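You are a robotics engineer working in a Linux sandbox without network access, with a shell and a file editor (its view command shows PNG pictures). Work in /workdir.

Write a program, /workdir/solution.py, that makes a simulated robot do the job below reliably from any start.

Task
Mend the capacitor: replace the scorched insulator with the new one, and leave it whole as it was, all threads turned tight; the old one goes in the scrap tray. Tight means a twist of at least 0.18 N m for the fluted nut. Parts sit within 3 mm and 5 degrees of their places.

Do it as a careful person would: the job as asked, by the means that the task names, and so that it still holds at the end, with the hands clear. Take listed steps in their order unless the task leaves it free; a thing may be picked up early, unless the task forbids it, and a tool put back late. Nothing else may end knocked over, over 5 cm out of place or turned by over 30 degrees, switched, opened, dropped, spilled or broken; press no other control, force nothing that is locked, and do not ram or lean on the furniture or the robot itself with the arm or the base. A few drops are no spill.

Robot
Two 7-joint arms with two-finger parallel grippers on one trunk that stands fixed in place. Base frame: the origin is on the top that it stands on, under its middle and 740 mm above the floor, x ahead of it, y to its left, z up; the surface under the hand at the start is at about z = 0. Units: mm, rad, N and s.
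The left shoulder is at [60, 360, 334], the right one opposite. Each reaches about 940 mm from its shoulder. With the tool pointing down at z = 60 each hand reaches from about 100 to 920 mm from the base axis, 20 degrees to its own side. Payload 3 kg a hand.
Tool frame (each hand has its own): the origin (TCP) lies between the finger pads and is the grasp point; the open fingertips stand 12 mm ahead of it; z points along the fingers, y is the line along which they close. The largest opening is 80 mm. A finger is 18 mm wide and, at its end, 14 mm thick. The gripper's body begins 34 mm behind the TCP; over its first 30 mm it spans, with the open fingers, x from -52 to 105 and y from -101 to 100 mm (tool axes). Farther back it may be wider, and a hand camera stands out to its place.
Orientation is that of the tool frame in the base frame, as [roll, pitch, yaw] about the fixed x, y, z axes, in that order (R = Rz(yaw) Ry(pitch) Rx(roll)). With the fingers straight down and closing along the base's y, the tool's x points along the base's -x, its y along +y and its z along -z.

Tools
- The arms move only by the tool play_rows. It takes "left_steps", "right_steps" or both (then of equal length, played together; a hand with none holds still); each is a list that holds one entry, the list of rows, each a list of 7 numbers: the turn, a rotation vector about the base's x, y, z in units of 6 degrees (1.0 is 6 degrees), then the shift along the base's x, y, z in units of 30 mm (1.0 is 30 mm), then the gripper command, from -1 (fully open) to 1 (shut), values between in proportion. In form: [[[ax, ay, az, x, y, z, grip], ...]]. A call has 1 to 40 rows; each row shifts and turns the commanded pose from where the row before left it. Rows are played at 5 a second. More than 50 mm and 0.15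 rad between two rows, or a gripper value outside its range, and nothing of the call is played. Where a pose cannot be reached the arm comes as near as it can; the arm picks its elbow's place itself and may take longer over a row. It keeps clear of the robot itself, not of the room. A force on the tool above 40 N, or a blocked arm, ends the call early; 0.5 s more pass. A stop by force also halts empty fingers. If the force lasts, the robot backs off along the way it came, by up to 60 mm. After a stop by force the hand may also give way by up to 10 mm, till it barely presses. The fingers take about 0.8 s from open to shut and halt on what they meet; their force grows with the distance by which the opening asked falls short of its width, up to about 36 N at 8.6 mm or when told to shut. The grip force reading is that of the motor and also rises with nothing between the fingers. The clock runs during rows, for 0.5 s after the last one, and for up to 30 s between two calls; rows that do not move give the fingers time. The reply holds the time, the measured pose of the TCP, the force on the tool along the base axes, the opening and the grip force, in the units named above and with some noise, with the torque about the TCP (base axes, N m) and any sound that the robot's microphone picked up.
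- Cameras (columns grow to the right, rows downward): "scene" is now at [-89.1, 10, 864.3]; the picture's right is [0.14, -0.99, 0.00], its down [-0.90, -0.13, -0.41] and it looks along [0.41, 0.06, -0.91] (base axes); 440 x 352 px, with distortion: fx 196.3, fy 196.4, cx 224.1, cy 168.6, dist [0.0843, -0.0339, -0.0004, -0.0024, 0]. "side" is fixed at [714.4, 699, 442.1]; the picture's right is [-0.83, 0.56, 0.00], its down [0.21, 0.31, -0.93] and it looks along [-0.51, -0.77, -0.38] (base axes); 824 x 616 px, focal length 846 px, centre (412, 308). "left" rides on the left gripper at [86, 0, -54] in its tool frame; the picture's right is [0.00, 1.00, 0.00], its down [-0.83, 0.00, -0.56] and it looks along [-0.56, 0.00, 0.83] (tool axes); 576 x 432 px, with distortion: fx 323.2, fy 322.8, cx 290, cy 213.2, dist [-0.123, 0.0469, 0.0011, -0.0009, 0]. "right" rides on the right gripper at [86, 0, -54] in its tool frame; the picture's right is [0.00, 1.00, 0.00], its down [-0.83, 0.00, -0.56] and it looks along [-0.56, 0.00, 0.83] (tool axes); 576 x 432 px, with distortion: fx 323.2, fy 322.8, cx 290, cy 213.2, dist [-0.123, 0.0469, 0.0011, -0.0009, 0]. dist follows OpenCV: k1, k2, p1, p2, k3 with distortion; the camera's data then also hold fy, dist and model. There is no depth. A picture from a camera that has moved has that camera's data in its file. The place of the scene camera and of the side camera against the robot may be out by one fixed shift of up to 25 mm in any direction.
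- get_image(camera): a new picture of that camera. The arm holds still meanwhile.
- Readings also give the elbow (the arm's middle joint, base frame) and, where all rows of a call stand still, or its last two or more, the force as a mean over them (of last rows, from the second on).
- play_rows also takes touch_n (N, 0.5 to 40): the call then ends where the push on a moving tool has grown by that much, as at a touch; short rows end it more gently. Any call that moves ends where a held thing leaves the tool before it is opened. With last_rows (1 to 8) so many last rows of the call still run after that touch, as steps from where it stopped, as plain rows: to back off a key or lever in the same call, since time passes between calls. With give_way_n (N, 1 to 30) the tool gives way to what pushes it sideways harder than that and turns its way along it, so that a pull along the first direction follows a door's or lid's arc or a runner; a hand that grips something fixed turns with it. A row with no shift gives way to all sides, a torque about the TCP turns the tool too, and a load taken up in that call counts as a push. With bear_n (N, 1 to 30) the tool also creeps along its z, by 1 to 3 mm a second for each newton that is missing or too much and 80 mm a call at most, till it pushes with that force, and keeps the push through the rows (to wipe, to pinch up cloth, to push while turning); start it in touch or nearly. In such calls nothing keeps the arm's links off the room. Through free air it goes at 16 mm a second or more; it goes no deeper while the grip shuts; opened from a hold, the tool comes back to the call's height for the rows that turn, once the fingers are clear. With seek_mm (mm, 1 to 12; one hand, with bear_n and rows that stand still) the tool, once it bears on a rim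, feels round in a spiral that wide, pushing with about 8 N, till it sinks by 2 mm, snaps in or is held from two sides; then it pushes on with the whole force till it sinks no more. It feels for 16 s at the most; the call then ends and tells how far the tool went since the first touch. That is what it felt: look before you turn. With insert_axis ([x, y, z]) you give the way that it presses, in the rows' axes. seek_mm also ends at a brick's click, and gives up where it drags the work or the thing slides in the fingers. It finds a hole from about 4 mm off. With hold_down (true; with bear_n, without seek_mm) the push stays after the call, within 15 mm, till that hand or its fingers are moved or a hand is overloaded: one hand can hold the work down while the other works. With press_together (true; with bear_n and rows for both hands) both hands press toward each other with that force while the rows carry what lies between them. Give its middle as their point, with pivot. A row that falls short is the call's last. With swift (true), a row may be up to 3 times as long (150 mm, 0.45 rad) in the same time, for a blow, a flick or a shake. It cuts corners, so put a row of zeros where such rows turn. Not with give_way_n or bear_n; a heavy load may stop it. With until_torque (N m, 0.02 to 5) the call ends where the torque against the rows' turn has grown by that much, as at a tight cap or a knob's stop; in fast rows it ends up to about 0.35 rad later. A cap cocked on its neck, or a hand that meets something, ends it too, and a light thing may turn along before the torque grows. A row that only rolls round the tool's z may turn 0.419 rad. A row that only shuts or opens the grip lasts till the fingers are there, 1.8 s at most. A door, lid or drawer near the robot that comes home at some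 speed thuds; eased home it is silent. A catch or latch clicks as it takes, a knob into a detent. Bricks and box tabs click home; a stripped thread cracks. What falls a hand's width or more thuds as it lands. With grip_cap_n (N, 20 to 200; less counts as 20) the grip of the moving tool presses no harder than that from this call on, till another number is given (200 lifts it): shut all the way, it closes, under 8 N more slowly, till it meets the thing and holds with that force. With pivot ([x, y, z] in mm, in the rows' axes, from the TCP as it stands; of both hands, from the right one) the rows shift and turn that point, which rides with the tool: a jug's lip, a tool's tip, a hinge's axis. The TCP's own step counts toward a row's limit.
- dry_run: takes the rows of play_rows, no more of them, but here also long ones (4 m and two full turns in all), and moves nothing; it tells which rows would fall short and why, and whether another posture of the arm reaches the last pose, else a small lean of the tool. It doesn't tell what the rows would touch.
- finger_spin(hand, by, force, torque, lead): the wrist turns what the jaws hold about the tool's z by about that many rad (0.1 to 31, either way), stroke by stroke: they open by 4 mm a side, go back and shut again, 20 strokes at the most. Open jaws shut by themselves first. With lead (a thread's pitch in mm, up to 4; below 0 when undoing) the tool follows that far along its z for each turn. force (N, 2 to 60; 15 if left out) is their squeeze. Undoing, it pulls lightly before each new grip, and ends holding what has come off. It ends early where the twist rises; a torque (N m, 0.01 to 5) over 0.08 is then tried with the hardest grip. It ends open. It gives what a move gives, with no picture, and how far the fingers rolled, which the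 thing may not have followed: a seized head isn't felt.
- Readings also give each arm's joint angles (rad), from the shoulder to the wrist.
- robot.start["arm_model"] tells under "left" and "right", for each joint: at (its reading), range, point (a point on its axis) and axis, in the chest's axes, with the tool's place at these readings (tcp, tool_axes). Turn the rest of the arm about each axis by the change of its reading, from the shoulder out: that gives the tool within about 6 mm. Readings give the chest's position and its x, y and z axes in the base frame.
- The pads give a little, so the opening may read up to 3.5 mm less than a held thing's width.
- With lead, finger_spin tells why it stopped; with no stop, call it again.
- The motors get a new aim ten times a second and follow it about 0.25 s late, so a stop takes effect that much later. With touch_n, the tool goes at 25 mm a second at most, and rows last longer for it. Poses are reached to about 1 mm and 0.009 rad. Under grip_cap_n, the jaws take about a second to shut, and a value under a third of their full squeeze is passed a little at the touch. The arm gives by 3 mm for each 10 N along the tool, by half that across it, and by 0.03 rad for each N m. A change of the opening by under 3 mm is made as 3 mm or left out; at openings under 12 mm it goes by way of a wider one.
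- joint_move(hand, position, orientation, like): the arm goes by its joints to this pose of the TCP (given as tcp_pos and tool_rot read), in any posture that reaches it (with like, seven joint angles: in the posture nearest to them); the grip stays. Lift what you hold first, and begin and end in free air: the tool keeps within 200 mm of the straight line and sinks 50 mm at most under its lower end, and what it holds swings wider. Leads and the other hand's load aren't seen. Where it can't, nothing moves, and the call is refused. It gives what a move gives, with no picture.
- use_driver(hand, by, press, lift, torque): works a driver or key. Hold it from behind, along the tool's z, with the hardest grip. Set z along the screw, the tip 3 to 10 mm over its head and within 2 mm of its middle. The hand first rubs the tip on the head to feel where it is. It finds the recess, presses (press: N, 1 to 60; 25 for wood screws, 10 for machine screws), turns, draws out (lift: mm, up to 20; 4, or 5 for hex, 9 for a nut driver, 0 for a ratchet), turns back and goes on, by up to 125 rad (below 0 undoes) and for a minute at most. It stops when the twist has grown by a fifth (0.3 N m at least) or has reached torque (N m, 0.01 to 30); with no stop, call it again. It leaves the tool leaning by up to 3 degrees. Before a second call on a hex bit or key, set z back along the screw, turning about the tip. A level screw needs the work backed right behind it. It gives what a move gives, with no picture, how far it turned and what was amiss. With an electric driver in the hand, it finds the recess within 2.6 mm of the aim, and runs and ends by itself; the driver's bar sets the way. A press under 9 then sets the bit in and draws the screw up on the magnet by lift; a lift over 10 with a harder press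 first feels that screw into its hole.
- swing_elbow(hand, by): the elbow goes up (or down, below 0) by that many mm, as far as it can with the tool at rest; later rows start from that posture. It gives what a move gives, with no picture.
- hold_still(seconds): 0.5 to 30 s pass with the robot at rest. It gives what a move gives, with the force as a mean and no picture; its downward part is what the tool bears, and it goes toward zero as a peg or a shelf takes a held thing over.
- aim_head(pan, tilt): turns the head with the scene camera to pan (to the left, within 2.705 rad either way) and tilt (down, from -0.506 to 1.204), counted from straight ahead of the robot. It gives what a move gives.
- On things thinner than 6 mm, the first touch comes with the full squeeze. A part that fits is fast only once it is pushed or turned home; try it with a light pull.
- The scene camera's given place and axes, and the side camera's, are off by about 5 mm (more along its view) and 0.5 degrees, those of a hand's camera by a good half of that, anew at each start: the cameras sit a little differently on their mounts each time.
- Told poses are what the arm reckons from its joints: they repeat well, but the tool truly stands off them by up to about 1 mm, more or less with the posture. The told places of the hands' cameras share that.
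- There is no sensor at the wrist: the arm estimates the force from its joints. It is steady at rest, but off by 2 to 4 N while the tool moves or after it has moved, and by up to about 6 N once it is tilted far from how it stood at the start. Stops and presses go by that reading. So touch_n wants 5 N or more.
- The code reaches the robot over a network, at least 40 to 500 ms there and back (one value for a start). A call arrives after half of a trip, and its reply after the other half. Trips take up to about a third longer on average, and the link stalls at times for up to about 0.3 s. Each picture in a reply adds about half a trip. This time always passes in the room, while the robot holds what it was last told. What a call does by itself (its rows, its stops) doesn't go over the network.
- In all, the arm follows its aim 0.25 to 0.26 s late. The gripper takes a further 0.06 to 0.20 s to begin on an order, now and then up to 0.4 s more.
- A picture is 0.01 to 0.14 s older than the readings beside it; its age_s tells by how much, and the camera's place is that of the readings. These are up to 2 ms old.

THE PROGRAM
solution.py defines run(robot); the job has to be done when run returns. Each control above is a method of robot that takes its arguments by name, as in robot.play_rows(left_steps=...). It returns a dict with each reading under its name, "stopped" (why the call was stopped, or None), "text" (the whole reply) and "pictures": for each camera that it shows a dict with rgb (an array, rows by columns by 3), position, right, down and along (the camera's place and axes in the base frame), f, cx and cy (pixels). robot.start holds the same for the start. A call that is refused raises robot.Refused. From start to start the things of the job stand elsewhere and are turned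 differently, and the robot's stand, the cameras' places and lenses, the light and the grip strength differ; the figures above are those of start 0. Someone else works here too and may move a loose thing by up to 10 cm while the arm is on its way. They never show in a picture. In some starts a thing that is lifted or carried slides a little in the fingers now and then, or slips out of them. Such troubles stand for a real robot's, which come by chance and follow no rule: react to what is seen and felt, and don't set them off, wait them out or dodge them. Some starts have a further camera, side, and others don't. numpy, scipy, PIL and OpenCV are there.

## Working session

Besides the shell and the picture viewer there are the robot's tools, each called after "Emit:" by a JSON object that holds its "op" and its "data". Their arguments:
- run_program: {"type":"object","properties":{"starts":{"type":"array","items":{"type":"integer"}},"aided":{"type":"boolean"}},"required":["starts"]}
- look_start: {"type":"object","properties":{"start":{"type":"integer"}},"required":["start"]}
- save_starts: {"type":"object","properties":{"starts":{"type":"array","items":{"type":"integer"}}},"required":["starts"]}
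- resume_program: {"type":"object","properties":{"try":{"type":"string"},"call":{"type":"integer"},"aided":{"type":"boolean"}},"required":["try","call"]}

Start 0 reads:
clock: 0.0
left_tcp_pos: [410.0, 327.5, 358.4]
left_tool_rot: [3.141, 0.0, 3.141]
left_ft_force: [0.2, 0.1, 0.2]
left_torque: [0.01, 0.01, -0.03]
left_width: 80.0
left_finger_force: 0.1
left_joint angles: [0.091, -0.641, 0.002, 2.606, 0.002, 1.176, 0.093]
left_elbow: [-62.0, 371.0, 637.0]
right_tcp_pos: [654.8, -121.7, 314.2]
right_tool_rot: [3.142, 0.0, -3.141]
right_ft_force: [0.0, 0.0, 0.0]
right_torque: [0.0, 0.0, 0.0]
right_width: 80.0
right_finger_force: 0.1
right_joint angles: [0.325, 0.297, 0.065, 1.721, -0.019, 1.126, 0.394]
right_elbow: [220.0, -301.0, 612.0]
chest position: [-0.0, -0.0, 334.1]
chest axes: [[1.0, 0.0, 0.0], [0.0, 1.0, 0.0], [0.0, 0.0, 1.0]]
head pan, tilt: [0.14, 1.145]
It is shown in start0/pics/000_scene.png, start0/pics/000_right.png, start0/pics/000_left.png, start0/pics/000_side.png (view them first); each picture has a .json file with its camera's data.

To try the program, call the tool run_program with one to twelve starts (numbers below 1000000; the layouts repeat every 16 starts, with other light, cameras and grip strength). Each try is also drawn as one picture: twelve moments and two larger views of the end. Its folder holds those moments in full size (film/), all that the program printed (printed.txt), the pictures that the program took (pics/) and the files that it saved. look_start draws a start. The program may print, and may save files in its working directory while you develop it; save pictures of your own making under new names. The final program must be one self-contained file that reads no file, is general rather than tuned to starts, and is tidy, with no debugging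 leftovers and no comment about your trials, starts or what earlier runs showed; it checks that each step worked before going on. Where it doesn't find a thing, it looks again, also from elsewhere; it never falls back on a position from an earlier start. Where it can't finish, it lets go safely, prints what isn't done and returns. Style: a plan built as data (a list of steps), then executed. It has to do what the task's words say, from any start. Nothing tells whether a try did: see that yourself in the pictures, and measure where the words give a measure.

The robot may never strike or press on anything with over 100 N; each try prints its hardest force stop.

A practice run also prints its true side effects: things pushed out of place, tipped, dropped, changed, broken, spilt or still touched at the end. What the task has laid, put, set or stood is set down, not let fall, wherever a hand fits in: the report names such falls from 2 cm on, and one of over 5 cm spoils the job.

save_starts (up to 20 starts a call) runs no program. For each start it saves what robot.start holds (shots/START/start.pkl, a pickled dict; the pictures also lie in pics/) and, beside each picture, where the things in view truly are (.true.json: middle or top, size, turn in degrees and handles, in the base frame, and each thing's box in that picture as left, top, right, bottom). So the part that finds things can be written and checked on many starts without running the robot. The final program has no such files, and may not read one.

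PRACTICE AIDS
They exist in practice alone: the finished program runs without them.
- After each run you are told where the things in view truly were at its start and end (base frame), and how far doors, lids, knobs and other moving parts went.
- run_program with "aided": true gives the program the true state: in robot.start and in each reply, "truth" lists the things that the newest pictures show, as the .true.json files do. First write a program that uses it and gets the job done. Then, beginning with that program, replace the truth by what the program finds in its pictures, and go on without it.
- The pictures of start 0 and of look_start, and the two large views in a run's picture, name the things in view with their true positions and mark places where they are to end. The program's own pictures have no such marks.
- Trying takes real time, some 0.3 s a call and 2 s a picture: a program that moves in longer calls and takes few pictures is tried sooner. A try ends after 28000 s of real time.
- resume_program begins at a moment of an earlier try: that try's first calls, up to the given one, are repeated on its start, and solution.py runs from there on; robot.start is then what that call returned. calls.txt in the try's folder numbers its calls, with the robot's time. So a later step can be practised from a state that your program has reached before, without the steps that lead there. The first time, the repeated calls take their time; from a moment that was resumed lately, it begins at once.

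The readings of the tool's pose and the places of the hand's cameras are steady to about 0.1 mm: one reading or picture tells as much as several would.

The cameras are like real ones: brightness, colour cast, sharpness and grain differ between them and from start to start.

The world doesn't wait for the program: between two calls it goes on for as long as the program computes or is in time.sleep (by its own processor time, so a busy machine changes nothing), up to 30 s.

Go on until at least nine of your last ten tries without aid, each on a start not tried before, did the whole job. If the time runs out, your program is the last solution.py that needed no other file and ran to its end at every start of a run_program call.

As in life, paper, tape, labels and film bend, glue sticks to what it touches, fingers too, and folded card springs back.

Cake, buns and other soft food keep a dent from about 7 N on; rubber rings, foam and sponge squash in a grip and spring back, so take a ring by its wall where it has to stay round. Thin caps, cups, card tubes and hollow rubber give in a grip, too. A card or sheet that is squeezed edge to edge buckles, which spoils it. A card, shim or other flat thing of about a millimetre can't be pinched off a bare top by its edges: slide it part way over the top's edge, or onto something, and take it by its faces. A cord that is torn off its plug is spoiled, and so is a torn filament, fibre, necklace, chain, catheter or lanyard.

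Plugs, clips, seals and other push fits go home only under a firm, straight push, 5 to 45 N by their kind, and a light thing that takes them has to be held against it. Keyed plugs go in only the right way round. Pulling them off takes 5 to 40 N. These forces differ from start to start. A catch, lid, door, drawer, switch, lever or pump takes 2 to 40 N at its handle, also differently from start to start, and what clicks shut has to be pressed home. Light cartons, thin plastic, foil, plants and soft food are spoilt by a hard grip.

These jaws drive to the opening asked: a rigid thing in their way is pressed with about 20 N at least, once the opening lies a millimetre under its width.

```bash
cd /workdir; ls -laR . | head -50; cat start0/pics/*.json
```

```text
.:
total 16
drwxr-xr-x  4 agent agent 4096 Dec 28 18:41 .
drwxr-xr-x 22 root  root  4096 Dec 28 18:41 ..
drwxr-xr-x  2 agent agent 4096 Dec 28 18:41 pics
drwxr-xr-x  3 agent agent 4096 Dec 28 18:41 start0

./pics:
total 8
drwxr-xr-x 2 agent agent 4096 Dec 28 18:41 .
drwxr-xr-x 4 agent agent 4096 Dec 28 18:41 ..

./start0:
total 12
drwxr-xr-x 3 agent agent 4096 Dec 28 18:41 .
drwxr-xr-x 4 agent agent 4096 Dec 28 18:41 ..
drwxr-xr-x 2 agent agent 4096 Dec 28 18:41 pics

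./start0/pics:
total 1380
drwxr-xr-x 2 agent agent   4096 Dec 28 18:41 .
drwxr-xr-x 3 agent agent   4096 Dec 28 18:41 ..
-rw-r--r-- 1 agent agent    270 Jan  1  1970 000_left.json
-rw-r--r-- 1 agent agent 278465 Jan  1  1970 000_left.png
-rw-r--r-- 1 agent agent    269 Jan  1  1970 000_right.json
-rw-r--r-- 1 agent agent 233576 Jan  1  1970 000_right.png
-rw-r--r-- 1 agent agent    272 Jan  1  1970 000_scene.json
-rw-r--r-- 1 agent agent 231970 Jan  1  1970 000_scene.png
-rw-r--r-- 1 agent agent    195 Jan  1  1970 000_side.json
-rw-r--r-- 1 agent agent 637167 Jan  1  1970 000_side.png
{"position": [322.7, 327.0, 412.4], "right": [-0.0015, 1.0, 0.0012], "down": [0.8261, 0.0004, 0.5635], "along": [0.5635, 0.0018, -0.8261], "f": 323.2, "cx": 290.0, "cy": 213.2, "fy": 322.8, "dist": [-0.123, 0.0469, 0.0011, -0.0009, 0], "model": "radial", "age_s": 0.013}{"position": [569.8, -122.1, 367.3], "right": [-0.0007, 1.0, 0.0023], "down": [0.827, -0.0008, 0.5622], "along": [0.5622, 0.0022, -0.827], "f": 323.2, "cx": 290.0, "cy": 213.2, "fy": 322.8, "dist": [-0.123, 0.0469, 0.0011, -0.0009, 0], "model": "radial", "age_s": 0.04}{"position": [-89.1, 10.0, 864.3], "right": [0.1398, -0.9902, 0.0], "down": [-0.902, -0.1273, -0.4125], "along": [0.4085, 0.0577, -0.911], "f": 196.3, "cx": 224.1, "cy": 168.6, "fy": 196.4, "dist": [0.0843, -0.0339, -0.0004, -0.0024, 0], "model": "radial", "age_s": 0.041}{"position": [714.4, 699.0, 442.1], "right": [-0.8317, 0.5552, 0.0], "down": [0.2084, 0.3122, -0.9269], "along": [-0.5146, -0.7709, -0.3754], "f": 846.2, "cx": 412.0, "cy": 308.0, "age_s": 0.036}
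```

View /workdir/start0/pics/000_scene.png

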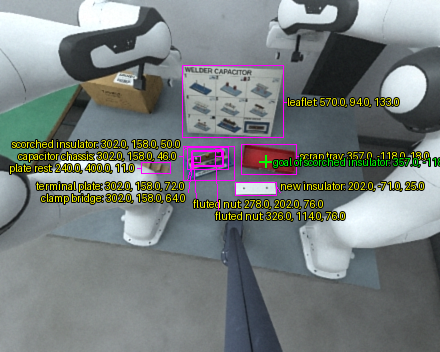

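View /workdir/start0/pics/000_right.png

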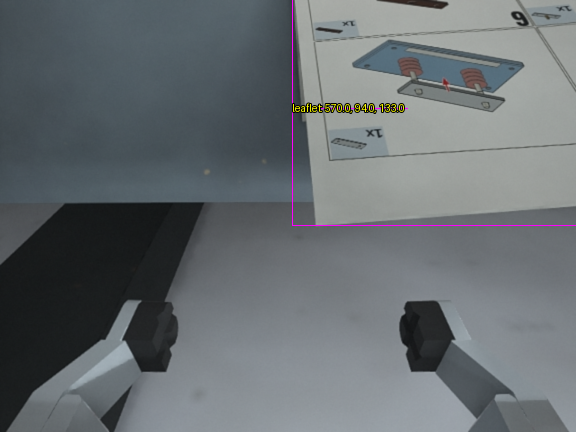

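View /workdir/start0/pics/000_left.png

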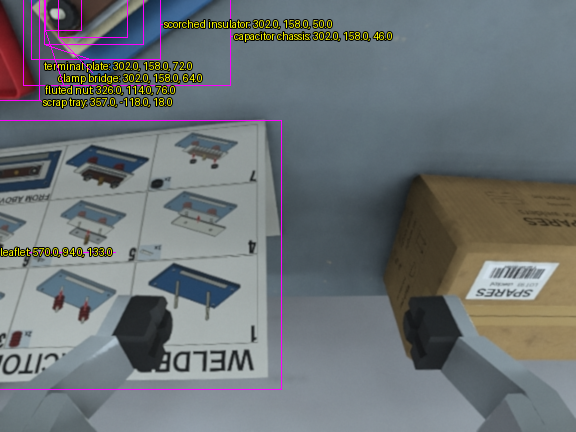

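View /workdir/start0/pics/000_side.png

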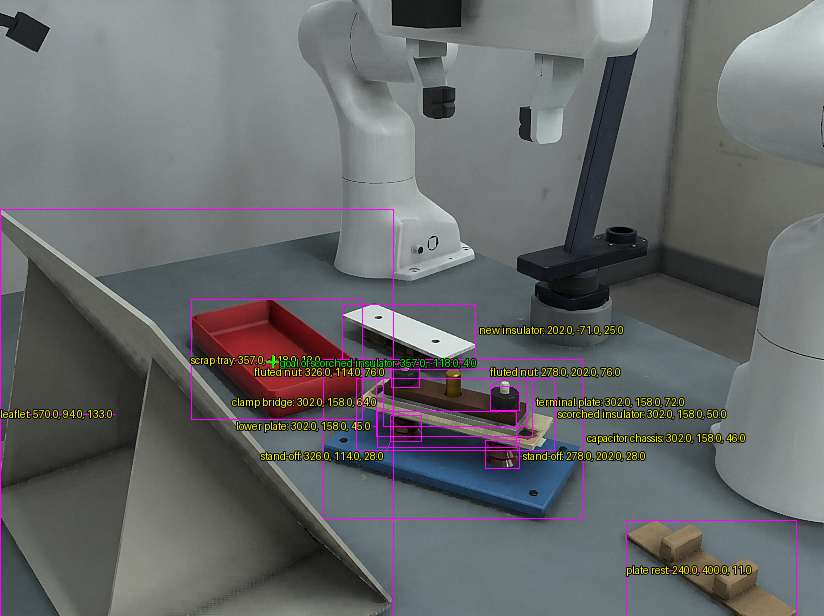

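Emit:
{"op": "save_starts", "data": {"starts": [0,1,2,3,4,5,6,7,8,9,10,11,12,13,14,15]}}

```text
shots/0: start.pkl, pics/000_scene.true.json, pics/000_right.true.json, pics/000_left.true.json, pics/000_side.true.json
shots/1: start.pkl, pics/000_scene.true.json, pics/000_right.true.json, pics/000_left.true.json, pics/000_side.true.json
shots/2: start.pkl, pics/000_scene.true.json, pics/000_right.true.json, pics/000_left.true.json, pics/000_side.true.json
shots/3: start.pkl, pics/000_scene.true.json, pics/000_right.true.json, pics/000_left.true.json, pics/000_side.true.json
shots/4: start.pkl, pics/000_scene.true.json, pics/000_right.true.json, pics/000_left.true.json, pics/000_side.true.json
shots/5: start.pkl, pics/000_scene.true.json, pics/000_right.true.json, pics/000_left.true.json, pics/000_side.true.json
shots/6: start.pkl, pics/000_scene.true.json, pics/000_right.true.json, pics/000_left.true.json, pics/000_side.true.json
shots/7: start.pkl, pics/000_scene.true.json, pics/000_right.true.json, pics/000_left.true.json, pics/000_side.true.json
shots/8: start.pkl, pics/000_scene.true.json, pics/000_right.true.json, pics/000_left.true.json, pics/000_side.true.json
shots/9: start.pkl, pics/000_scene.true.json, pics/000_right.true.json, pics/000_left.true.json, pics/000_side.true.json
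shots/10: start.pkl, pics/000_scene.true.json, pics/000_right.true.json, pics/000_left.true.json, pics/000_side.true.json
shots/11: start.pkl, pics/000_scene.true.json, pics/000_right.true.json, pics/000_left.true.json, pics/000_side.true.json
shots/12: start.pkl, pics/000_scene.true.json, pics/000_right.true.json, pics/000_left.true.json, pics/000_side.true.json
shots/13: start.pkl, pics/000_scene.true.json, pics/000_right.true.json, pics/000_left.true.json, pics/000_side.true.json
shots/14: start.pkl, pics/000_scene.true.json, pics/000_right.true.json, pics/000_left.true.json, pics/000_side.true.json
shots/15: start.pkl, pics/000_scene.true.json, pics/000_right.true.json, pics/000_left.true.json, pics/000_side.true.json
```

```bash
cd /workdir; nproc; free -g; python3 -c "import sys, numpy, scipy, cv2, PIL; print(sys.version, numpy.__version__, scipy.__version__, cv2.__version__, PIL.__version__)"; pip list 2>/dev/null | head -50
```

```text
2
               total        used        free      shared  buff/cache   available
Mem:               3           0           3           0           0           3
Swap:              0           0           0
3.13.15 (main, Aug  5 2026, 12:25:43) [GCC 15.3.0] 2.3.5 1.16.1 4.12.0 12.3.0
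```

```bash
cd /workdir; ls shots/0 shots/0/pics; cat shots/0/pics/000_side.true.json; echo; cat shots/0/pics/000_scene.true.json; python3 -c "
import pickle
s=pickle.load(open('shots/0/start.pkl','rb'))
for k,v in s.items():
    if k=='pictures':
        for c,p in v.items(): print(c,{a:(b if a!='rgb' else b.shape) for a,b in p.items()})
    else: print(k, repr(v))
"
```

```text
shots/0:
pics
start.pkl

shots/0/pics:
000_left.json
000_left.png
000_left.true.json
000_right.json
000_right.png
000_right.true.json
000_scene.json
000_scene.png
000_scene.true.json
000_side.json
000_side.png
000_side.true.json
{"time_s": 0.0, "things": [{"name": "capacitor chassis", "centre": [302.0, 158.0, 46.0], "size": [220.0, 110.0, 92.0], "yaw": -61.0, "tilt": 0, "foot_top_z": [0.0, 92.0], "box": [323, 359, 583, 518]}, {"name": "stand-off", "centre": [278.0, 202.0, 28.0], "size": [29.0, 29.0, 28.0], "yaw": -61.0, "tilt": 0, "foot_top_z": [14.0, 42.0], "box": [485, 440, 519, 468]}, {"name": "stand-off", "centre": [326.0, 114.0, 28.0], "size": [29.0, 29.0, 28.0], "yaw": -61.0, "tilt": 0, "foot_top_z": [14.0, 42.0], "box": [390, 415, 421, 441]}, {"name": "lower plate", "centre": [302.0, 158.0, 45.0], "size": [140.0, 40.0, 6.0], "yaw": -61.0, "tilt": 0, "foot_top_z": [42.0, 48.0], "box": [377, 411, 516, 447]}, {"name": "new insulator", "centre": [202.0, -71.0, 25.0], "size": [176.0, 54.0, 5.0], "yaw": -80.0, "tilt": 0, "foot_top_z": [22.0, 27.0], "box": [342, 304, 475, 362]}, {"name": "terminal plate", "centre": [302.0, 158.0, 72.0], "size": [140.0, 40.0, 38.0], "yaw": -61.0, "tilt": 0, "foot_top_z": [53.0, 91.0], "box": [376, 369, 532, 436]}, {"name": "clamp bridge", "centre": [302.0, 158.0, 64.0], "size": [132.0, 28.0, 10.0], "yaw": -61.0, "tilt": 0, "foot_top_z": [59.0, 69.0], "box": [383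, 378, 526, 426]}, {"name": "fluted nut", "centre": [278.0, 202.0, 76.0], "size": [26.0, 26.0, 14.0], "yaw": -61.0, "tilt": 0, "foot_top_z": [69.0, 83.0], "box": [490, 386, 519, 410]}, {"name": "fluted nut", "centre": [326.0, 114.0, 76.0], "size": [26.0, 26.0, 14.0], "yaw": -61.0, "tilt": 0, "foot_top_z": [69.0, 83.0], "box": [391, 364, 419, 387]}, {"name": "scorched insulator", "centre": [302.0, 158.0, 50.0], "size": [176.0, 54.0, 5.0], "yaw": -61.0, "tilt": 0, "foot_top_z": [48.0, 53.0], "box": [356, 378, 554, 450]}, {"name": "scrap", "top": [357.0, -118.0, 4.0], "size": [234.0, 104.0], "yaw": -91.0}, {"name": "leaflet", "centre": [570.0, 94.0, 133.0], "size": [420.0, 193.0, 265.0], "yaw": -85.0, "tilt": 0, "foot_top_z": [0.0, 265.0], "box": [0, 209, 393, 616]}, {"name": "plate rest", "centre": [240.0, 400.0, 11.0], "size": [130.0, 36.0, 22.0], "yaw": -90.0, "tilt": 0, "foot_top_z": [0.0, 22.0], "box": [626, 520, 796, 616]}, {"name": "scrap tray", "centre": [357.0, -118.0, 18.0], "size": [240.0, 110.0, 35.0], "yaw": -91.0, "tilt": 0, "foot_top_z": [0.0, 35.0], "box": [191, 299, 362, 419]}]}
{"time_s": 0.0, "things": [{"name": "capacitor chassis", "centre": [302.0, 158.0, 46.0], "size": [220.0, 110.0, 92.0], "yaw": -61.0, "tilt": 0, "foot_top_z": [0.0, 92.0], "box": [183, 146, 234, 180]}, {"name": "stand-off", "centre": [278.0, 202.0, 28.0], "size": [29.0, 29.0, 28.0], "yaw": -61.0, "tilt": 0, "foot_top_z": [14.0, 42.0]}, {"name": "stand-off", "centre": [326.0, 114.0, 28.0], "size": [29.0, 29.0, 28.0], "yaw": -61.0, "tilt": 0, "foot_top_z": [14.0, 42.0]}, {"name": "lower plate", "centre": [302.0, 158.0, 45.0], "size": [140.0, 40.0, 6.0], "yaw": -61.0, "tilt": 0, "foot_top_z": [42.0, 48.0]}, {"name": "new insulator", "centre": [202.0, -71.0, 25.0], "size": [176.0, 54.0,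 5.0], "yaw": -80.0, "tilt": 0, "foot_top_z": [22.0, 27.0], "box": [235, 182, 276, 195]}, {"name": "terminal plate", "centre": [302.0, 158.0, 72.0], "size": [140.0, 40.0, 38.0], "yaw": -61.0, "tilt": 0, "foot_top_z": [53.0, 91.0], "box": [191, 151, 223, 166]}, {"name": "clamp bridge", "centre": [302.0, 158.0, 64.0], "size": [132.0, 28.0, 10.0], "yaw": -61.0, "tilt": 0, "foot_top_z": [59.0, 69.0], "box": [192, 150, 222, 165]}, {"name": "fluted nut", "centre": [278.0, 202.0, 76.0], "size": [26.0, 26.0, 14.0], "yaw": -61.0, "tilt": 0, "foot_top_z": [69.0, 83.0], "box": [193, 156, 200, 162]}, {"name": "fluted nut", "centre": [326.0, 114.0, 76.0], "size": [26.0, 26.0, 14.0], "yaw": -61.0, "tilt": 0, "foot_top_z": [69.0, 83.0], "box": [215, 149, 221, 156]}, {"name": "scorched insulator", "centre": [302.0, 158.0, 50.0], "size": [176.0, 54.0, 5.0], "yaw": -61.0, "tilt": 0, "foot_top_z": [48.0, 53.0], "box": [187, 147, 228, 169]}, {"name": "scrap", "top": [357.0, -118.0, 4.0], "size": [234.0, 104.0], "yaw": -91.0}, {"name": "leaflet", "centre": [570.0, 94.0, 133.0], "size": [420.0, 193.0, 265.0], "yaw": -85.0, "tilt": 0, "foot_top_z": [0.0, 265.0], "box": [182, 65, 283, 137]}, {"name": "plate rest", "centre": [240.0, 400.0, 11.0], "size": [130.0, 36.0, 22.0], "yaw": -90.0, "tilt": 0, "foot_top_z": [0.0, 22.0], "box": [141, 162, 170, 173]}, {"name": "scrap tray", "centre": [357.0, -118.0, 18.0], "size": [240.0, 110.0, 35.0], "yaw": -91.0, "tilt": 0, "foot_top_z": [0.0, 35.0], "box": [241, 144, 296, 174]}]}stopped None
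text 'clock: 0.0\nleft_tcp_pos: [410.0, 327.5, 358.4]\nleft_tool_rot: [3.141, 0.0, 3.141]\nleft_ft_force: [0.2, 0.1, 0.2]\nleft_torque: [0.01, 0.01, -0.03]\nleft_width: 80.0\nleft_finger_force: 0.1\nleft_joint angles: [0.091, -0.641, 0.002, 2.606, 0.002, 1.176, 0.093]\nleft_elbow: [-62.0, 371.0, 637.0]\nright_tcp_pos: [654.8, -121.7, 314.2]\nright_tool_rot: [3.142, 0.0, -3.141]\nright_ft_force: [0.0, 0.0, 0.0]\nright_torque: [0.0, 0.0, 0.0]\nright_width: 80.0\nright_finger_force: 0.1\nright_joint angles: [0.325, 0.297, 0.065, 1.721, -0.019, 1.126, 0.394]\nright_elbow: [220.0, -301.0, 612.0]\nchest position: [-0.0, -0.0, 334.1]\nchest axes: [[1.0, 0.0, 0.0], [0.0, 1.0, 0.0], [0.0, 0.0, 1.0]]\nhead pan, tilt: [0.14, 1.145]'
clock 0.0
left_tcp_pos [410.0, 327.5, 358.4]
left_tool_rot [3.141, 0.0, 3.141]
left_ft_force [0.2, 0.1, 0.2]
left_torque [0.01, 0.01, -0.03]
left_width 80.0
left_finger_force 0.1
left_joint angles [0.091, -0.641, 0.002, 2.606, 0.002, 1.176, 0.093]
left_elbow [-62.0, 371.0, 637.0]
right_tcp_pos [654.8, -121.7, 314.2]
right_tool_rot [3.142, 0.0, -3.141]
right_ft_force [0.0, 0.0, 0.0]
right_torque [0.0, 0.0, 0.0]
right_width 80.0
right_finger_force 0.1
right_joint angles [0.325, 0.297, 0.065, 1.721, -0.019, 1.126, 0.394]
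right_elbow [220.0, -301.0, 612.0]
chest position [-0.0, -0.0, 334.1]
chest axes [[1.0, 0.0, 0.0], [0.0, 1.0, 0.0], [0.0, 0.0, 1.0]]
head pan, tilt [0.14, 1.145]
scene {'position': array([-89.1,  10. , 864.3]), 'right': array([ 0.1398, -0.9902,  0.    ]), 'down': array([-0.902 , -0.1273, -0.4125]), 'along': array([ 0.4085,  0.0577, -0.911 ]), 'f': 196.3, 'cx': 224.1, 'cy': 168.6, 'fy': 196.4, 'dist': array([ 0.0843, -0.0339, -0.0004, -0.0024,  0.    ]), 'model': 'radial', 'age_s': 0.041, 'rgb': (352, 440, 3)}
right {'position': array([ 569.8, -122.1,  367.3]), 'right': array([-7.0e-04,  1.0e+00,  2.3e-03]), 'down': array([ 8.270e-01, -8.000e-04,  5.622e-01]), 'along': array([ 0.5622,  0.0022, -0.827 ]), 'f': 323.2, 'cx': 290.0, 'cy': 213.2, 'fy': 322.8, 'dist': array([-0.123 ,  0.0469,  0.0011, -0.0009,  0.    ]), 'model': 'radial', 'age_s': 0.04, 'rgb': (432, 576, 3)}
left {'position': array([322.7, 327. , 412.4]), 'right': array([-0.0015,  1.    ,  0.0012]), 'down': array([8.261e-01, 4.000e-04, 5.635e-01]), 'along': array([ 0.5635,  0.0018, -0.8261]), 'f': 323.2, 'cx': 290.0, 'cy': 213.2, 'fy': 322.8, 'dist': array([-0.123 ,  0.0469,  0.0011, -0.0009,  0.    ]), 'model': 'radial', 'age_s': 0.013, 'rgb': (432, 576, 3)}
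side {'position': array([714.4, 699. , 442.1]), 'right': array([-0.8317,  0.5552,  0.    ]), 'down': array([ 0.2084,  0.3122, -0.9269]), 'along': array([-0.5146, -0.7709, -0.3754]), 'f': 846.2, 'cx': 412.0, 'cy': 308.0, 'age_s': 0.036, 'rgb': (616, 824, 3)}
arm_model {'left': {'at': [0.09006, -0.64141, 0.00227, 2.6063, 0.00157, 1.176, 0.09163], 'range': [[-2.86234, 2.86234], [-1.72788, 1.72788], [-2.86234, 2.86234], [0.10472, 3.03687], [-2.86234, 2.86234], [-0.57596, 3.12414], [-3.64774, 2.07694]], 'point': [[60.0, 360.0, 0.0], [60.0, 360.0, 0.0], [-128.3, 377.0, 253.2], [-62.5, 370.9, 302.6], [322.1, 335.5, 231.3], [322.1, 335.5, 231.3], [409.8, 327.5, 124.3]], 'axis': [[0.0, 0.0, -1.0], [0.09, 0.9959, 0.0], [0.5958, -0.0538, -0.8013], [0.0918, 0.9958, 0.0014], [-0.9194, 0.0843, 0.3841], [0.0912, 0.9958, 0.0], [-0.0005, 0.0001, 1.0]], 'slides': [False, False, False, False, False, False, False], 'tcp': [409.9, 327.5, 24.3], 'tool_axes': [[-1.0, -0.0003, -0.0005], [-0.0003, 1.0, -0.0001], [0.0005, -0.0001, -1.0]]}, 'right': {'at': [0.32411, 0.29618, 0.06388, 1.72072, -0.01972, 1.12556, 0.39392], 'range': [[-2.86234, 2.86234], [-1.72788, 1.72788], [-2.86234, 2.86234], [0.10472, 3.03687], [-2.86234, 2.86234], [-0.57596, 3.12414], [-3.64774, 2.07694]], 'point': [[60.0, -360.0, 0.0], [60.0, -360.0, 0.0], [147.5, -330.6, 302.3], [220.4, -300.6, 278.2], [573.9, -155.5, 187.2], [573.9, -155.5, 187.2], [655.1, -121.6, 80.1]], 'axis': [[0.0, 0.0, 1.0], [-0.3184, 0.948, 0.0], [0.2768, 0.093, 0.9564], [-0.3756, 0.9266, 0.0186], [0.8332, 0.3464, -0.431], [-0.3836, 0.9235, 0.0008], [-0.0007, 0.0006, -1.0]], 'slides': [False, False, False, False, False, False, False], 'tcp': [655.0, -121.6, -19.9], 'tool_axes': [[-1.0, 0.0003, 0.0007], [0.0003, 1.0, 0.0006], [-0.0007, 0.0006, -1.0]]}}
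```

```bash
cd /workdir; cat > /tmp/lay.py <<'E'
import json,glob,pickle,numpy as np
from PIL import Image
for s in range(16):
    T={}
    for f in glob.glob(f'shots/{s}/pics/*.true.json'):
        for t in json.load(open(f))['things']:
            T[(t['name'],tuple(t.get('centre',t.get('top'))))]=t
    st=pickle.load(open(f'shots/{s}/start.pkl','rb'))
    print('==',s, list(st['pictures']), st['left_tcp_pos'], st['right_tcp_pos'], st['head pan, tilt'], st['pictures']['scene']['position'], st['pictures']['scene']['f'],st['pictures']['scene']['rgb'].shape,st['pictures']['left']['f'],st['pictures']['left']['rgb'].shape, st['arm_model']['left']['point'][0])
    for k in sorted(T):
        t=T[k]
        if k[0] in('stand-off','lower plate','scrap'): continue
        print('   ',k[0],k[1],t['size'],t['yaw'],t.get('foot_top_z'))
ims=[Image.open(f'shots/{s}/pics/000_scene.png') for s in range(16)]
W=max(i.width for i in ims);H=max(i.height for i in ims)
for h in range(2):
    M=Image.new('RGB',(W*4,H*2))
    for i in range(8): M.paste(ims[h*8+i],((i%4)*W,(i//4)*H))
    M.save(f'/tmp/scenes{h}.png')
E
python3 /tmp/lay.py
```

```text
== 0 ['scene', 'right', 'left', 'side'] [410.0, 327.5, 358.4] [654.8, -121.7, 314.2] [0.14, 1.145] [-89.1  10.  864.3] 196.3 (352, 440, 3) 323.2 (432, 576, 3) [60.0, 360.0, 0.0]
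    capacitor chassis (302.0, 158.0, 46.0) [220.0, 110.0, 92.0] -61.0 [0.0, 92.0]
    clamp bridge (302.0, 158.0, 64.0) [132.0, 28.0, 10.0] -61.0 [59.0, 69.0]
    fluted nut (278.0, 202.0, 76.0) [26.0, 26.0, 14.0] -61.0 [69.0, 83.0]
    fluted nut (326.0, 114.0, 76.0) [26.0, 26.0, 14.0] -61.0 [69.0, 83.0]
    leaflet (570.0, 94.0, 133.0) [420.0, 193.0, 265.0] -85.0 [0.0, 265.0]
    new insulator (202.0, -71.0, 25.0) [176.0, 54.0, 5.0] -80.0 [22.0, 27.0]
    plate rest (240.0, 400.0, 11.0) [130.0, 36.0, 22.0] -90.0 [0.0, 22.0]
    scorched insulator (302.0, 158.0, 50.0) [176.0, 54.0, 5.0] -61.0 [48.0, 53.0]
    scrap tray (357.0, -118.0, 18.0) [240.0, 110.0, 35.0] -91.0 [0.0, 35.0]
    terminal plate (302.0, 158.0, 72.0) [140.0, 40.0, 38.0] -61.0 [53.0, 91.0]
== 1 ['scene', 'right', 'left', 'side'] [474.7, 475.9, 281.9] [556.2, -70.3, 294.4] [0.134, 1.213] [-95.6   8.7 859.7] 205.7 (352, 440, 3) 323.2 (432, 576, 3) [60.0, 360.0, 0.0]
    capacitor chassis (161.0, 142.0, 46.0) [220.0, 110.0, 92.0] -156.0 [0.0, 92.0]
    clamp bridge (161.0, 142.0, 64.0) [132.0, 28.0, 10.0] -156.0 [59.0, 69.0]
    fluted nut (116.0, 121.0, 76.0) [26.0, 26.0, 14.0] -156.0 [69.0, 83.0]
    fluted nut (207.0, 162.0, 76.0) [26.0, 26.0, 14.0] -156.0 [69.0, 83.0]
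    insulator rest (238.0, -97.0, 11.0) [130.0, 36.0, 22.0] -111.0 [0.0, 22.0]
    leaflet (584.0, 117.0, 133.0) [420.0, 193.0, 265.0] -92.0 [0.0, 265.0]
    new insulator (238.0, -97.0, 25.0) [176.0, 54.0, 5.0] -111.0 [22.0, 27.0]
    plate rest (240.0, 350.0, 11.0) [130.0, 36.0, 22.0] -90.0 [0.0, 22.0]
    scorched insulator (161.0, 142.0, 50.0) [176.0, 54.0, 5.0] -156.0 [48.0, 53.0]
    scrap tray (400.0, -182.0, 18.0) [240.0, 110.0, 35.0] -93.0 [0.0, 35.0]
    spares carton (650.0, 600.0, 85.0) [300.0, 220.0, 170.0] -93.0 [0.0, 170.0]
    terminal plate (161.0, 142.0, 72.0) [140.0, 40.0, 38.0] -156.0 [53.0, 91.0]Traceback (most recent call last):
  File "/tmp/lay.py", line 9, in <module>
    print('==',s, list(st['pictures']), st['left_tcp_pos'], st['right_tcp_pos'], st['head pan, tilt'], st['pictures']['scene']['position'], st['pictures']['scene']['f'],st['pictures']['scene']['rgb'].shape,st['pictures']['left']['f'],st['pictures']['left']['rgb'].shape, st['arm_model']['left']['point'][0])
                                                                                 ~~^^^^^^^^^^^^^^^^^^
KeyError: 'head pan, tilt'
```

View /tmp/scenes0.png

```text
The path /tmp/scenes0.png does not exist. Please provide a valid path.
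```

View /tmp/scenes1.png

```text
The path /tmp/scenes1.png does not exist. Please provide a valid path.
```

```bash
cd /workdir; sed -i "s/st\['head pan, tilt'\]/st.get('head pan, tilt')/" /tmp/lay.py; python3 /tmp/lay.py | grep -v -e "clamp bridge" -e "fluted nut" -e "terminal plate" -e "scorched" ; python3 -c "
import pickle
s=pickle.load(open('shots/2/start.pkl','rb'))
print(s['text']); print(s.keys())"
```

```text
== 0 ['scene', 'right', 'left', 'side'] [410.0, 327.5, 358.4] [654.8, -121.7, 314.2] [0.14, 1.145] [-89.1  10.  864.3] 196.3 (352, 440, 3) 323.2 (432, 576, 3) [60.0, 360.0, 0.0]
    capacitor chassis (302.0, 158.0, 46.0) [220.0, 110.0, 92.0] -61.0 [0.0, 92.0]
    leaflet (570.0, 94.0, 133.0) [420.0, 193.0, 265.0] -85.0 [0.0, 265.0]
    new insulator (202.0, -71.0, 25.0) [176.0, 54.0, 5.0] -80.0 [22.0, 27.0]
    plate rest (240.0, 400.0, 11.0) [130.0, 36.0, 22.0] -90.0 [0.0, 22.0]
    scrap tray (357.0, -118.0, 18.0) [240.0, 110.0, 35.0] -91.0 [0.0, 35.0]
== 1 ['scene', 'right', 'left', 'side'] [474.7, 475.9, 281.9] [556.2, -70.3, 294.4] [0.134, 1.213] [-95.6   8.7 859.7] 205.7 (352, 440, 3) 323.2 (432, 576, 3) [60.0, 360.0, 0.0]
    capacitor chassis (161.0, 142.0, 46.0) [220.0, 110.0, 92.0] -156.0 [0.0, 92.0]
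    insulator rest (238.0, -97.0, 11.0) [130.0, 36.0, 22.0] -111.0 [0.0, 22.0]
    leaflet (584.0, 117.0, 133.0) [420.0, 193.0, 265.0] -92.0 [0.0, 265.0]
    new insulator (238.0, -97.0, 25.0) [176.0, 54.0, 5.0] -111.0 [22.0, 27.0]
    plate rest (240.0, 350.0, 11.0) [130.0, 36.0, 22.0] -90.0 [0.0, 22.0]
    scrap tray (400.0, -182.0, 18.0) [240.0, 110.0, 35.0] -93.0 [0.0, 35.0]
    spares carton (650.0, 600.0, 85.0) [300.0, 220.0, 170.0] -93.0 [0.0, 170.0]
== 2 ['scene', 'right', 'left', 'side'] [450.8, 384.4, 360.7] [678.4, -76.5, 275.5] None [334.3 858.8 369.3] 482.8 (352, 440, 3) 323.2 (432, 576, 3) [60.0, 360.0, 0.0]
    capacitor chassis (275.0, 159.0, 46.0) [220.0, 110.0, 92.0] -32.0 [0.0, 92.0]
    leaflet (585.0, 149.0, 133.0) [420.0, 193.0, 265.0] -103.0 [0.0, 265.0]
    new insulator (133.0, -87.0, 25.0) [176.0, 54.0, 5.0] -75.0 [22.0, 27.0]
    plate rest (240.0, 400.0, 11.0) [130.0, 36.0, 22.0] -90.0 [0.0, 22.0]
    spares carton (650.0, 650.0, 85.0) [300.0, 220.0, 170.0] -93.0 [0.0, 170.0]
== 3 ['scene', 'right', 'left', 'side'] [488.0, 380.5, 331.6] [479.4, -68.0, 371.1] None [874.  313.1 685.7] 464.3 (352, 440, 3) 323.2 (432, 576, 3) [60.0, 360.0, 0.0]
    capacitor chassis (182.0, 147.0, 46.0) [220.0, 110.0, 92.0] -83.0 [0.0, 92.0]
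    leaflet (466.0, 253.0, 133.0) [420.0, 193.0, 265.0] -80.0 [0.0, 265.0]
    new insulator (192.0, -78.0, 25.0) [176.0, 54.0, 5.0] -68.0 [22.0, 27.0]
    plate rest (240.0, 400.0, 11.0) [130.0, 36.0, 22.0] -90.0 [0.0, 22.0]
    scrap tray (366.0, -123.0, 18.0) [240.0, 110.0, 35.0] -87.0 [0.0, 35.0]
    spares carton (650.0, 650.0, 85.0) [300.0, 220.0, 170.0] -93.0 [0.0, 170.0]
== 4 ['scene', 'right', 'left', 'side'] [537.4, 403.5, 289.3] [575.5, -91.8, 278.3] None [  95.6 -746.6  354.1] 482.8 (352, 440, 3) 323.2 (432, 576, 3) [60.0, 360.0, 0.0]
    capacitor chassis (276.0, 180.0, 46.0) [220.0, 110.0, 92.0] -72.0 [0.0, 92.0]
    insulator rest (243.0, -64.0, 11.0) [130.0, 36.0, 22.0] -107.0 [0.0, 22.0]
    leaflet (545.0, 242.0, 133.0) [420.0, 193.0, 265.0] -79.0 [0.0, 265.0]
    new insulator (243.0, -64.0, 25.0) [176.0, 54.0, 5.0] -107.0 [22.0, 27.0]
    plate rest (240.0, 400.0, 11.0) [130.0, 36.0, 22.0] -90.0 [0.0, 22.0]
    scrap tray (430.0, -145.0, 18.0) [240.0, 110.0, 35.0] -82.0 [0.0, 35.0]
    spares carton (650.0, 650.0, 85.0) [300.0, 220.0, 170.0] -93.0 [0.0, 170.0]
== 5 ['scene', 'right', 'left', 'side'] [564.9, 355.3, 337.9] [661.0, -147.7, 364.7] None [ 862.9 -579.2  350. ] 421.3 (352, 440, 3) 323.2 (432, 576, 3) [60.0, 360.0, 0.0]
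    capacitor chassis (191.0, 123.0, 46.0) [220.0, 110.0, 92.0] -88.0 [0.0, 92.0]
    leaflet (447.0, 254.0, 133.0) [420.0, 193.0, 265.0] -88.0 [0.0, 265.0]
    new insulator (250.0, -95.0, 25.0) [176.0, 54.0, 5.0] -102.0 [22.0, 27.0]
    scrap tray (475.0, -114.0, 18.0) [240.0, 110.0, 35.0] -93.0 [0.0, 35.0]
    spares carton (650.0, 650.0, 85.0) [300.0, 220.0, 170.0] -93.0 [0.0, 170.0]
== 6 ['scene', 'right', 'left', 'side'] [382.5, 578.5, 287.4] [482.6, 52.5, 268.0] None [ 379.7 1092.5  411.2] 482.8 (352, 440, 3) 323.2 (432, 576, 3) [60.0, 360.0, 0.0]
    capacitor chassis (223.0, 245.0, 46.0) [220.0, 110.0, 92.0] -70.0 [0.0, 92.0]
    insulator rest (251.0, -47.0, 11.0) [130.0, 36.0, 22.0] -92.0 [0.0, 22.0]
    leaflet (510.0, 359.0, 133.0) [420.0, 193.0, 265.0] -95.0 [0.0, 265.0]
    new insulator (251.0, -47.0, 25.0) [176.0, 54.0, 5.0] -92.0 [22.0, 27.0]
    plate rest (240.0, 500.0, 11.0) [130.0, 36.0, 22.0] -90.0 [0.0, 22.0]
    scrap tray (433.0, -38.0, 18.0) [240.0, 110.0, 35.0] -70.0 [0.0, 35.0]
    spares carton (650.0, 750.0, 85.0) [300.0, 220.0, 170.0] -93.0 [0.0, 170.0]
== 7 ['scene', 'right', 'left', 'side'] [485.5, 464.2, 333.0] [537.9, -71.8, 304.9] None [737.6 799.1 397.9] 482.8 (352, 440, 3) 323.2 (432, 576, 3) [60.0, 360.0, 0.0]
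    capacitor chassis (173.0, 149.0, 46.0) [220.0, 110.0, 92.0] -78.0 [0.0, 92.0]
    insulator rest (344.0, -193.0, 11.0) [130.0, 36.0, 22.0] -62.0 [0.0, 22.0]
    leaflet (574.0, 105.0, 133.0) [420.0, 193.0, 265.0] -95.0 [0.0, 265.0]
    new insulator (344.0, -193.0, 25.0) [176.0, 54.0, 5.0] -62.0 [22.0, 27.0]
    plate rest (240.0, 350.0, 11.0) [130.0, 36.0, 22.0] -90.0 [0.0, 22.0]
    scrap tray (359.0, 50.0, 18.0) [240.0, 110.0, 35.0] -86.0 [0.0, 35.0]
    spares carton (650.0, 600.0, 85.0) [300.0, 220.0, 170.0] -93.0 [0.0, 170.0]
== 8 ['scene', 'right', 'left', 'side'] [479.3, 274.0, 351.0] [630.7, -231.4, 278.9] None [549.6 704.2 516.3] 431.1 (352, 440, 3) 323.2 (432, 576, 3) [60.0, 360.0, 0.0]
    capacitor chassis (283.0, 87.0, 46.0) [220.0, 110.0, 92.0] -67.0 [0.0, 92.0]
    leaflet (531.0, 149.0, 133.0) [420.0, 193.0, 265.0] -91.0 [0.0, 265.0]
    new insulator (110.0, -142.0, 25.0) [176.0, 54.0, 5.0] -111.0 [22.0, 27.0]
    plate rest (240.0, 300.0, 11.0) [130.0, 36.0, 22.0] -90.0 [0.0, 22.0]
    scrap tray (397.0, -231.0, 18.0) [240.0, 110.0, 35.0] -109.0 [0.0, 35.0]
    spares carton (650.0, 550.0, 85.0) [300.0, 220.0, 170.0] -93.0 [0.0, 170.0]
== 9 ['scene', 'right', 'left', 'side'] [438.2, 300.2, 376.5] [557.8, -48.2, 297.3] None [860.4 233.  771.7] 393.3 (352, 440, 3) 323.2 (432, 576, 3) [60.0, 360.0, 0.0]
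    capacitor chassis (148.0, 126.0, 46.0) [220.0, 110.0, 92.0] -75.0 [0.0, 92.0]
    insulator rest (251.0, -116.0, 11.0) [130.0, 36.0, 22.0] -92.0 [0.0, 22.0]
    leaflet (551.0, 228.0, 133.0) [420.0, 193.0, 265.0] -92.0 [0.0, 265.0]
    new insulator (251.0, -116.0, 25.0) [176.0, 54.0, 5.0] -92.0 [22.0, 27.0]
    plate rest (240.0, 400.0, 11.0) [130.0, 36.0, 22.0] -90.0 [0.0, 22.0]
    scrap tray (396.0, -150.0, 18.0) [240.0, 110.0, 35.0] -105.0 [0.0, 35.0]
== 10 ['scene', 'right', 'left', 'side'] [458.0, 519.5, 329.5] [568.6, 85.6, 318.4] None [ -39.9 -179.3  866.8] 345.7 (352, 440, 3) 323.2 (432, 576, 3) [60.0, 360.0, 0.0]
    capacitor chassis (225.0, 221.0, 46.0) [220.0, 110.0, 92.0] -90.0 [0.0, 92.0]
    leaflet (569.0, 211.0, 133.0) [420.0, 193.0, 265.0] -92.0 [0.0, 265.0]
    new insulator (125.0, -9.0, 25.0) [176.0, 54.0, 5.0] -82.0 [22.0, 27.0]
    plate rest (240.0, 500.0, 11.0) [130.0, 36.0, 22.0] -90.0 [0.0, 22.0]
    scrap tray (386.0, 3.0, 18.0) [240.0, 110.0, 35.0] -95.0 [0.0, 35.0]
    spares carton (650.0, 750.0, 85.0) [300.0, 220.0, 170.0] -93.0 [0.0, 170.0]
== 11 ['scene', 'right', 'left', 'side'] [373.4, 480.4, 319.4] [549.2, 110.4, 344.9] None [ 268.8 -673.3  342.8] 426.4 (352, 440, 3) 323.2 (432, 576, 3) [60.0, 360.0, 0.0]
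    capacitor chassis (233.0, 265.0, 46.0) [220.0, 110.0, 92.0] -109.0 [0.0, 92.0]
    leaflet (577.0, 166.0, 133.0) [420.0, 193.0, 265.0] -80.0 [0.0, 265.0]
    new insulator (155.0, -14.0, 25.0) [176.0, 54.0, 5.0] -87.0 [22.0, 27.0]
    plate rest (240.0, 500.0, 11.0) [130.0, 36.0, 22.0] -90.0 [0.0, 22.0]
== 12 ['scene', 'right', 'left', 'side'] [471.5, 511.3, 368.1] [509.8, 71.6, 294.4] None [ 693.  -418.   668.6] 357.9 (352, 440, 3) 323.2 (432, 576, 3) [60.0, 360.0, 0.0]
    capacitor chassis (218.0, 224.0, 46.0) [220.0, 110.0, 92.0] -102.0 [0.0, 92.0]
    insulator rest (253.0, -39.0, 11.0) [130.0, 36.0, 22.0] -84.0 [0.0, 22.0]
    leaflet (567.0, 106.0, 133.0) [420.0, 193.0, 265.0] -81.0 [0.0, 265.0]
    new insulator (253.0, -39.0, 25.0) [176.0, 54.0, 5.0] -84.0 [22.0, 27.0]
    plate rest (240.0, 450.0, 11.0) [130.0, 36.0, 22.0] -90.0 [0.0, 22.0]
    scrap tray (370.0, -70.0, 18.0) [240.0, 110.0, 35.0] -90.0 [0.0, 35.0]
    spares carton (650.0, 700.0, 85.0) [300.0, 220.0, 170.0] -93.0 [0.0, 170.0]
== 13 ['scene', 'right', 'left', 'side'] [520.4, 427.3, 323.3] [590.2, -67.5, 341.1] None [ 34.3 841.8 436.1] 482.8 (352, 440, 3) 323.2 (432, 576, 3) [60.0, 360.0, 0.0]
    capacitor chassis (300.0, 152.0, 46.0) [220.0, 110.0, 92.0] -109.0 [0.0, 92.0]
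    leaflet (578.0, 207.0, 133.0) [420.0, 193.0, 265.0] -95.0 [0.0, 265.0]
    new insulator (235.0, -82.0, 25.0) [176.0, 54.0, 5.0] -90.0 [22.0, 27.0]
    plate rest (240.0, 400.0, 11.0) [130.0, 36.0, 22.0] -90.0 [0.0, 22.0]
    scrap tray (383.0, -166.0, 18.0) [240.0, 110.0, 35.0] -104.0 [0.0, 35.0]
    spares carton (650.0, 650.0, 85.0) [300.0, 220.0, 170.0] -93.0 [0.0, 170.0]
== 14 ['scene', 'right', 'left', 'side'] [436.9, 485.5, 375.9] [484.7, 27.1, 266.8] None [114.8 892.7 597. ] 482.8 (352, 440, 3) 323.2 (432, 576, 3) [60.0, 360.0, 0.0]
    capacitor chassis (280.0, 273.0, 46.0) [220.0, 110.0, 92.0] -148.0 [0.0, 92.0]
    insulator rest (228.0, -48.0, 11.0) [130.0, 36.0, 22.0] -86.0 [0.0, 22.0]
    leaflet (562.0, 250.0, 133.0) [420.0, 193.0, 265.0] -92.0 [0.0, 265.0]
    new insulator (228.0, -48.0, 25.0) [176.0, 54.0, 5.0] -86.0 [22.0, 27.0]
    plate rest (240.0, 500.0, 11.0) [130.0, 36.0, 22.0] -90.0 [0.0, 22.0]
    scrap tray (374.0, -69.0, 18.0) [240.0, 110.0, 35.0] -89.0 [0.0, 35.0]
    spares carton (650.0, 750.0, 85.0) [300.0, 220.0, 170.0] -93.0 [0.0, 170.0]
== 15 ['scene', 'right', 'left', 'side'] [420.0, 460.8, 288.3] [485.0, 9.6, 369.8] None [ 345.1 -953.8  789.1] 482.8 (352, 440, 3) 323.2 (432, 576, 3) [60.0, 360.0, 0.0]
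    capacitor chassis (121.0, 203.0, 46.0) [220.0, 110.0, 92.0] -158.0 [0.0, 92.0]
    leaflet (511.0, 267.0, 133.0) [420.0, 193.0, 265.0] -87.0 [0.0, 265.0]
    new insulator (174.0, -77.0, 25.0) [176.0, 54.0, 5.0] -79.0 [22.0, 27.0]
    plate rest (190.0, 450.0, 11.0) [130.0, 36.0, 22.0] -90.0 [0.0, 22.0]
    scrap tray (325.0, -104.0, 18.0) [240.0, 110.0, 35.0] -103.0 [0.0, 35.0]
    spares carton (600.0, 700.0, 85.0) [300.0, 220.0, 170.0] -93.0 [0.0, 170.0]
clock: 0.0
left_tcp_pos: [450.8, 384.4, 360.7]
left_tool_rot: [3.142, 0.0, 3.14]
left_ft_force: [0.0, 0.0, -0.1]
left_torque: [0.02, -0.01, 0.0]
left_width: 80.0
left_finger_force: 0.0
left_joint angles: [-0.054, -0.504, -0.007, 2.499, -0.003, 1.147, -0.061]
left_elbow: [-20.0, 355.9, 650.8]
right_tcp_pos: [678.4, -76.5, 275.5]
right_tool_rot: [-3.142, 0.0, 3.141]
right_ft_force: [0.0, -0.1, 0.0]
right_torque: [0.01, -0.01, 0.0]
right_width: 80.0
right_finger_force: 0.0
right_joint angles: [0.361, 0.454, 0.082, 1.587, -0.04, 1.103, 0.454]
right_elbow: [255.9, -278.8, 582.0]
chest position: [-0.0, 0.1, 334.0]
chest axes: [[1.0, -0.0002, 0.0], [0.0002, 1.0, 0.0], [0.0, 0.0, 1.0]]
dict_keys(['stopped', 'text', 'clock', 'left_tcp_pos', 'left_tool_rot', 'left_ft_force', 'left_torque', 'left_width', 'left_finger_force', 'left_joint angles', 'left_elbow', 'right_tcp_pos', 'right_tool_rot', 'right_ft_force', 'right_torque', 'right_width', 'right_finger_force', 'right_joint angles', 'right_elbow', 'chest position', 'chest axes', 'pictures', 'arm_model'])
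```

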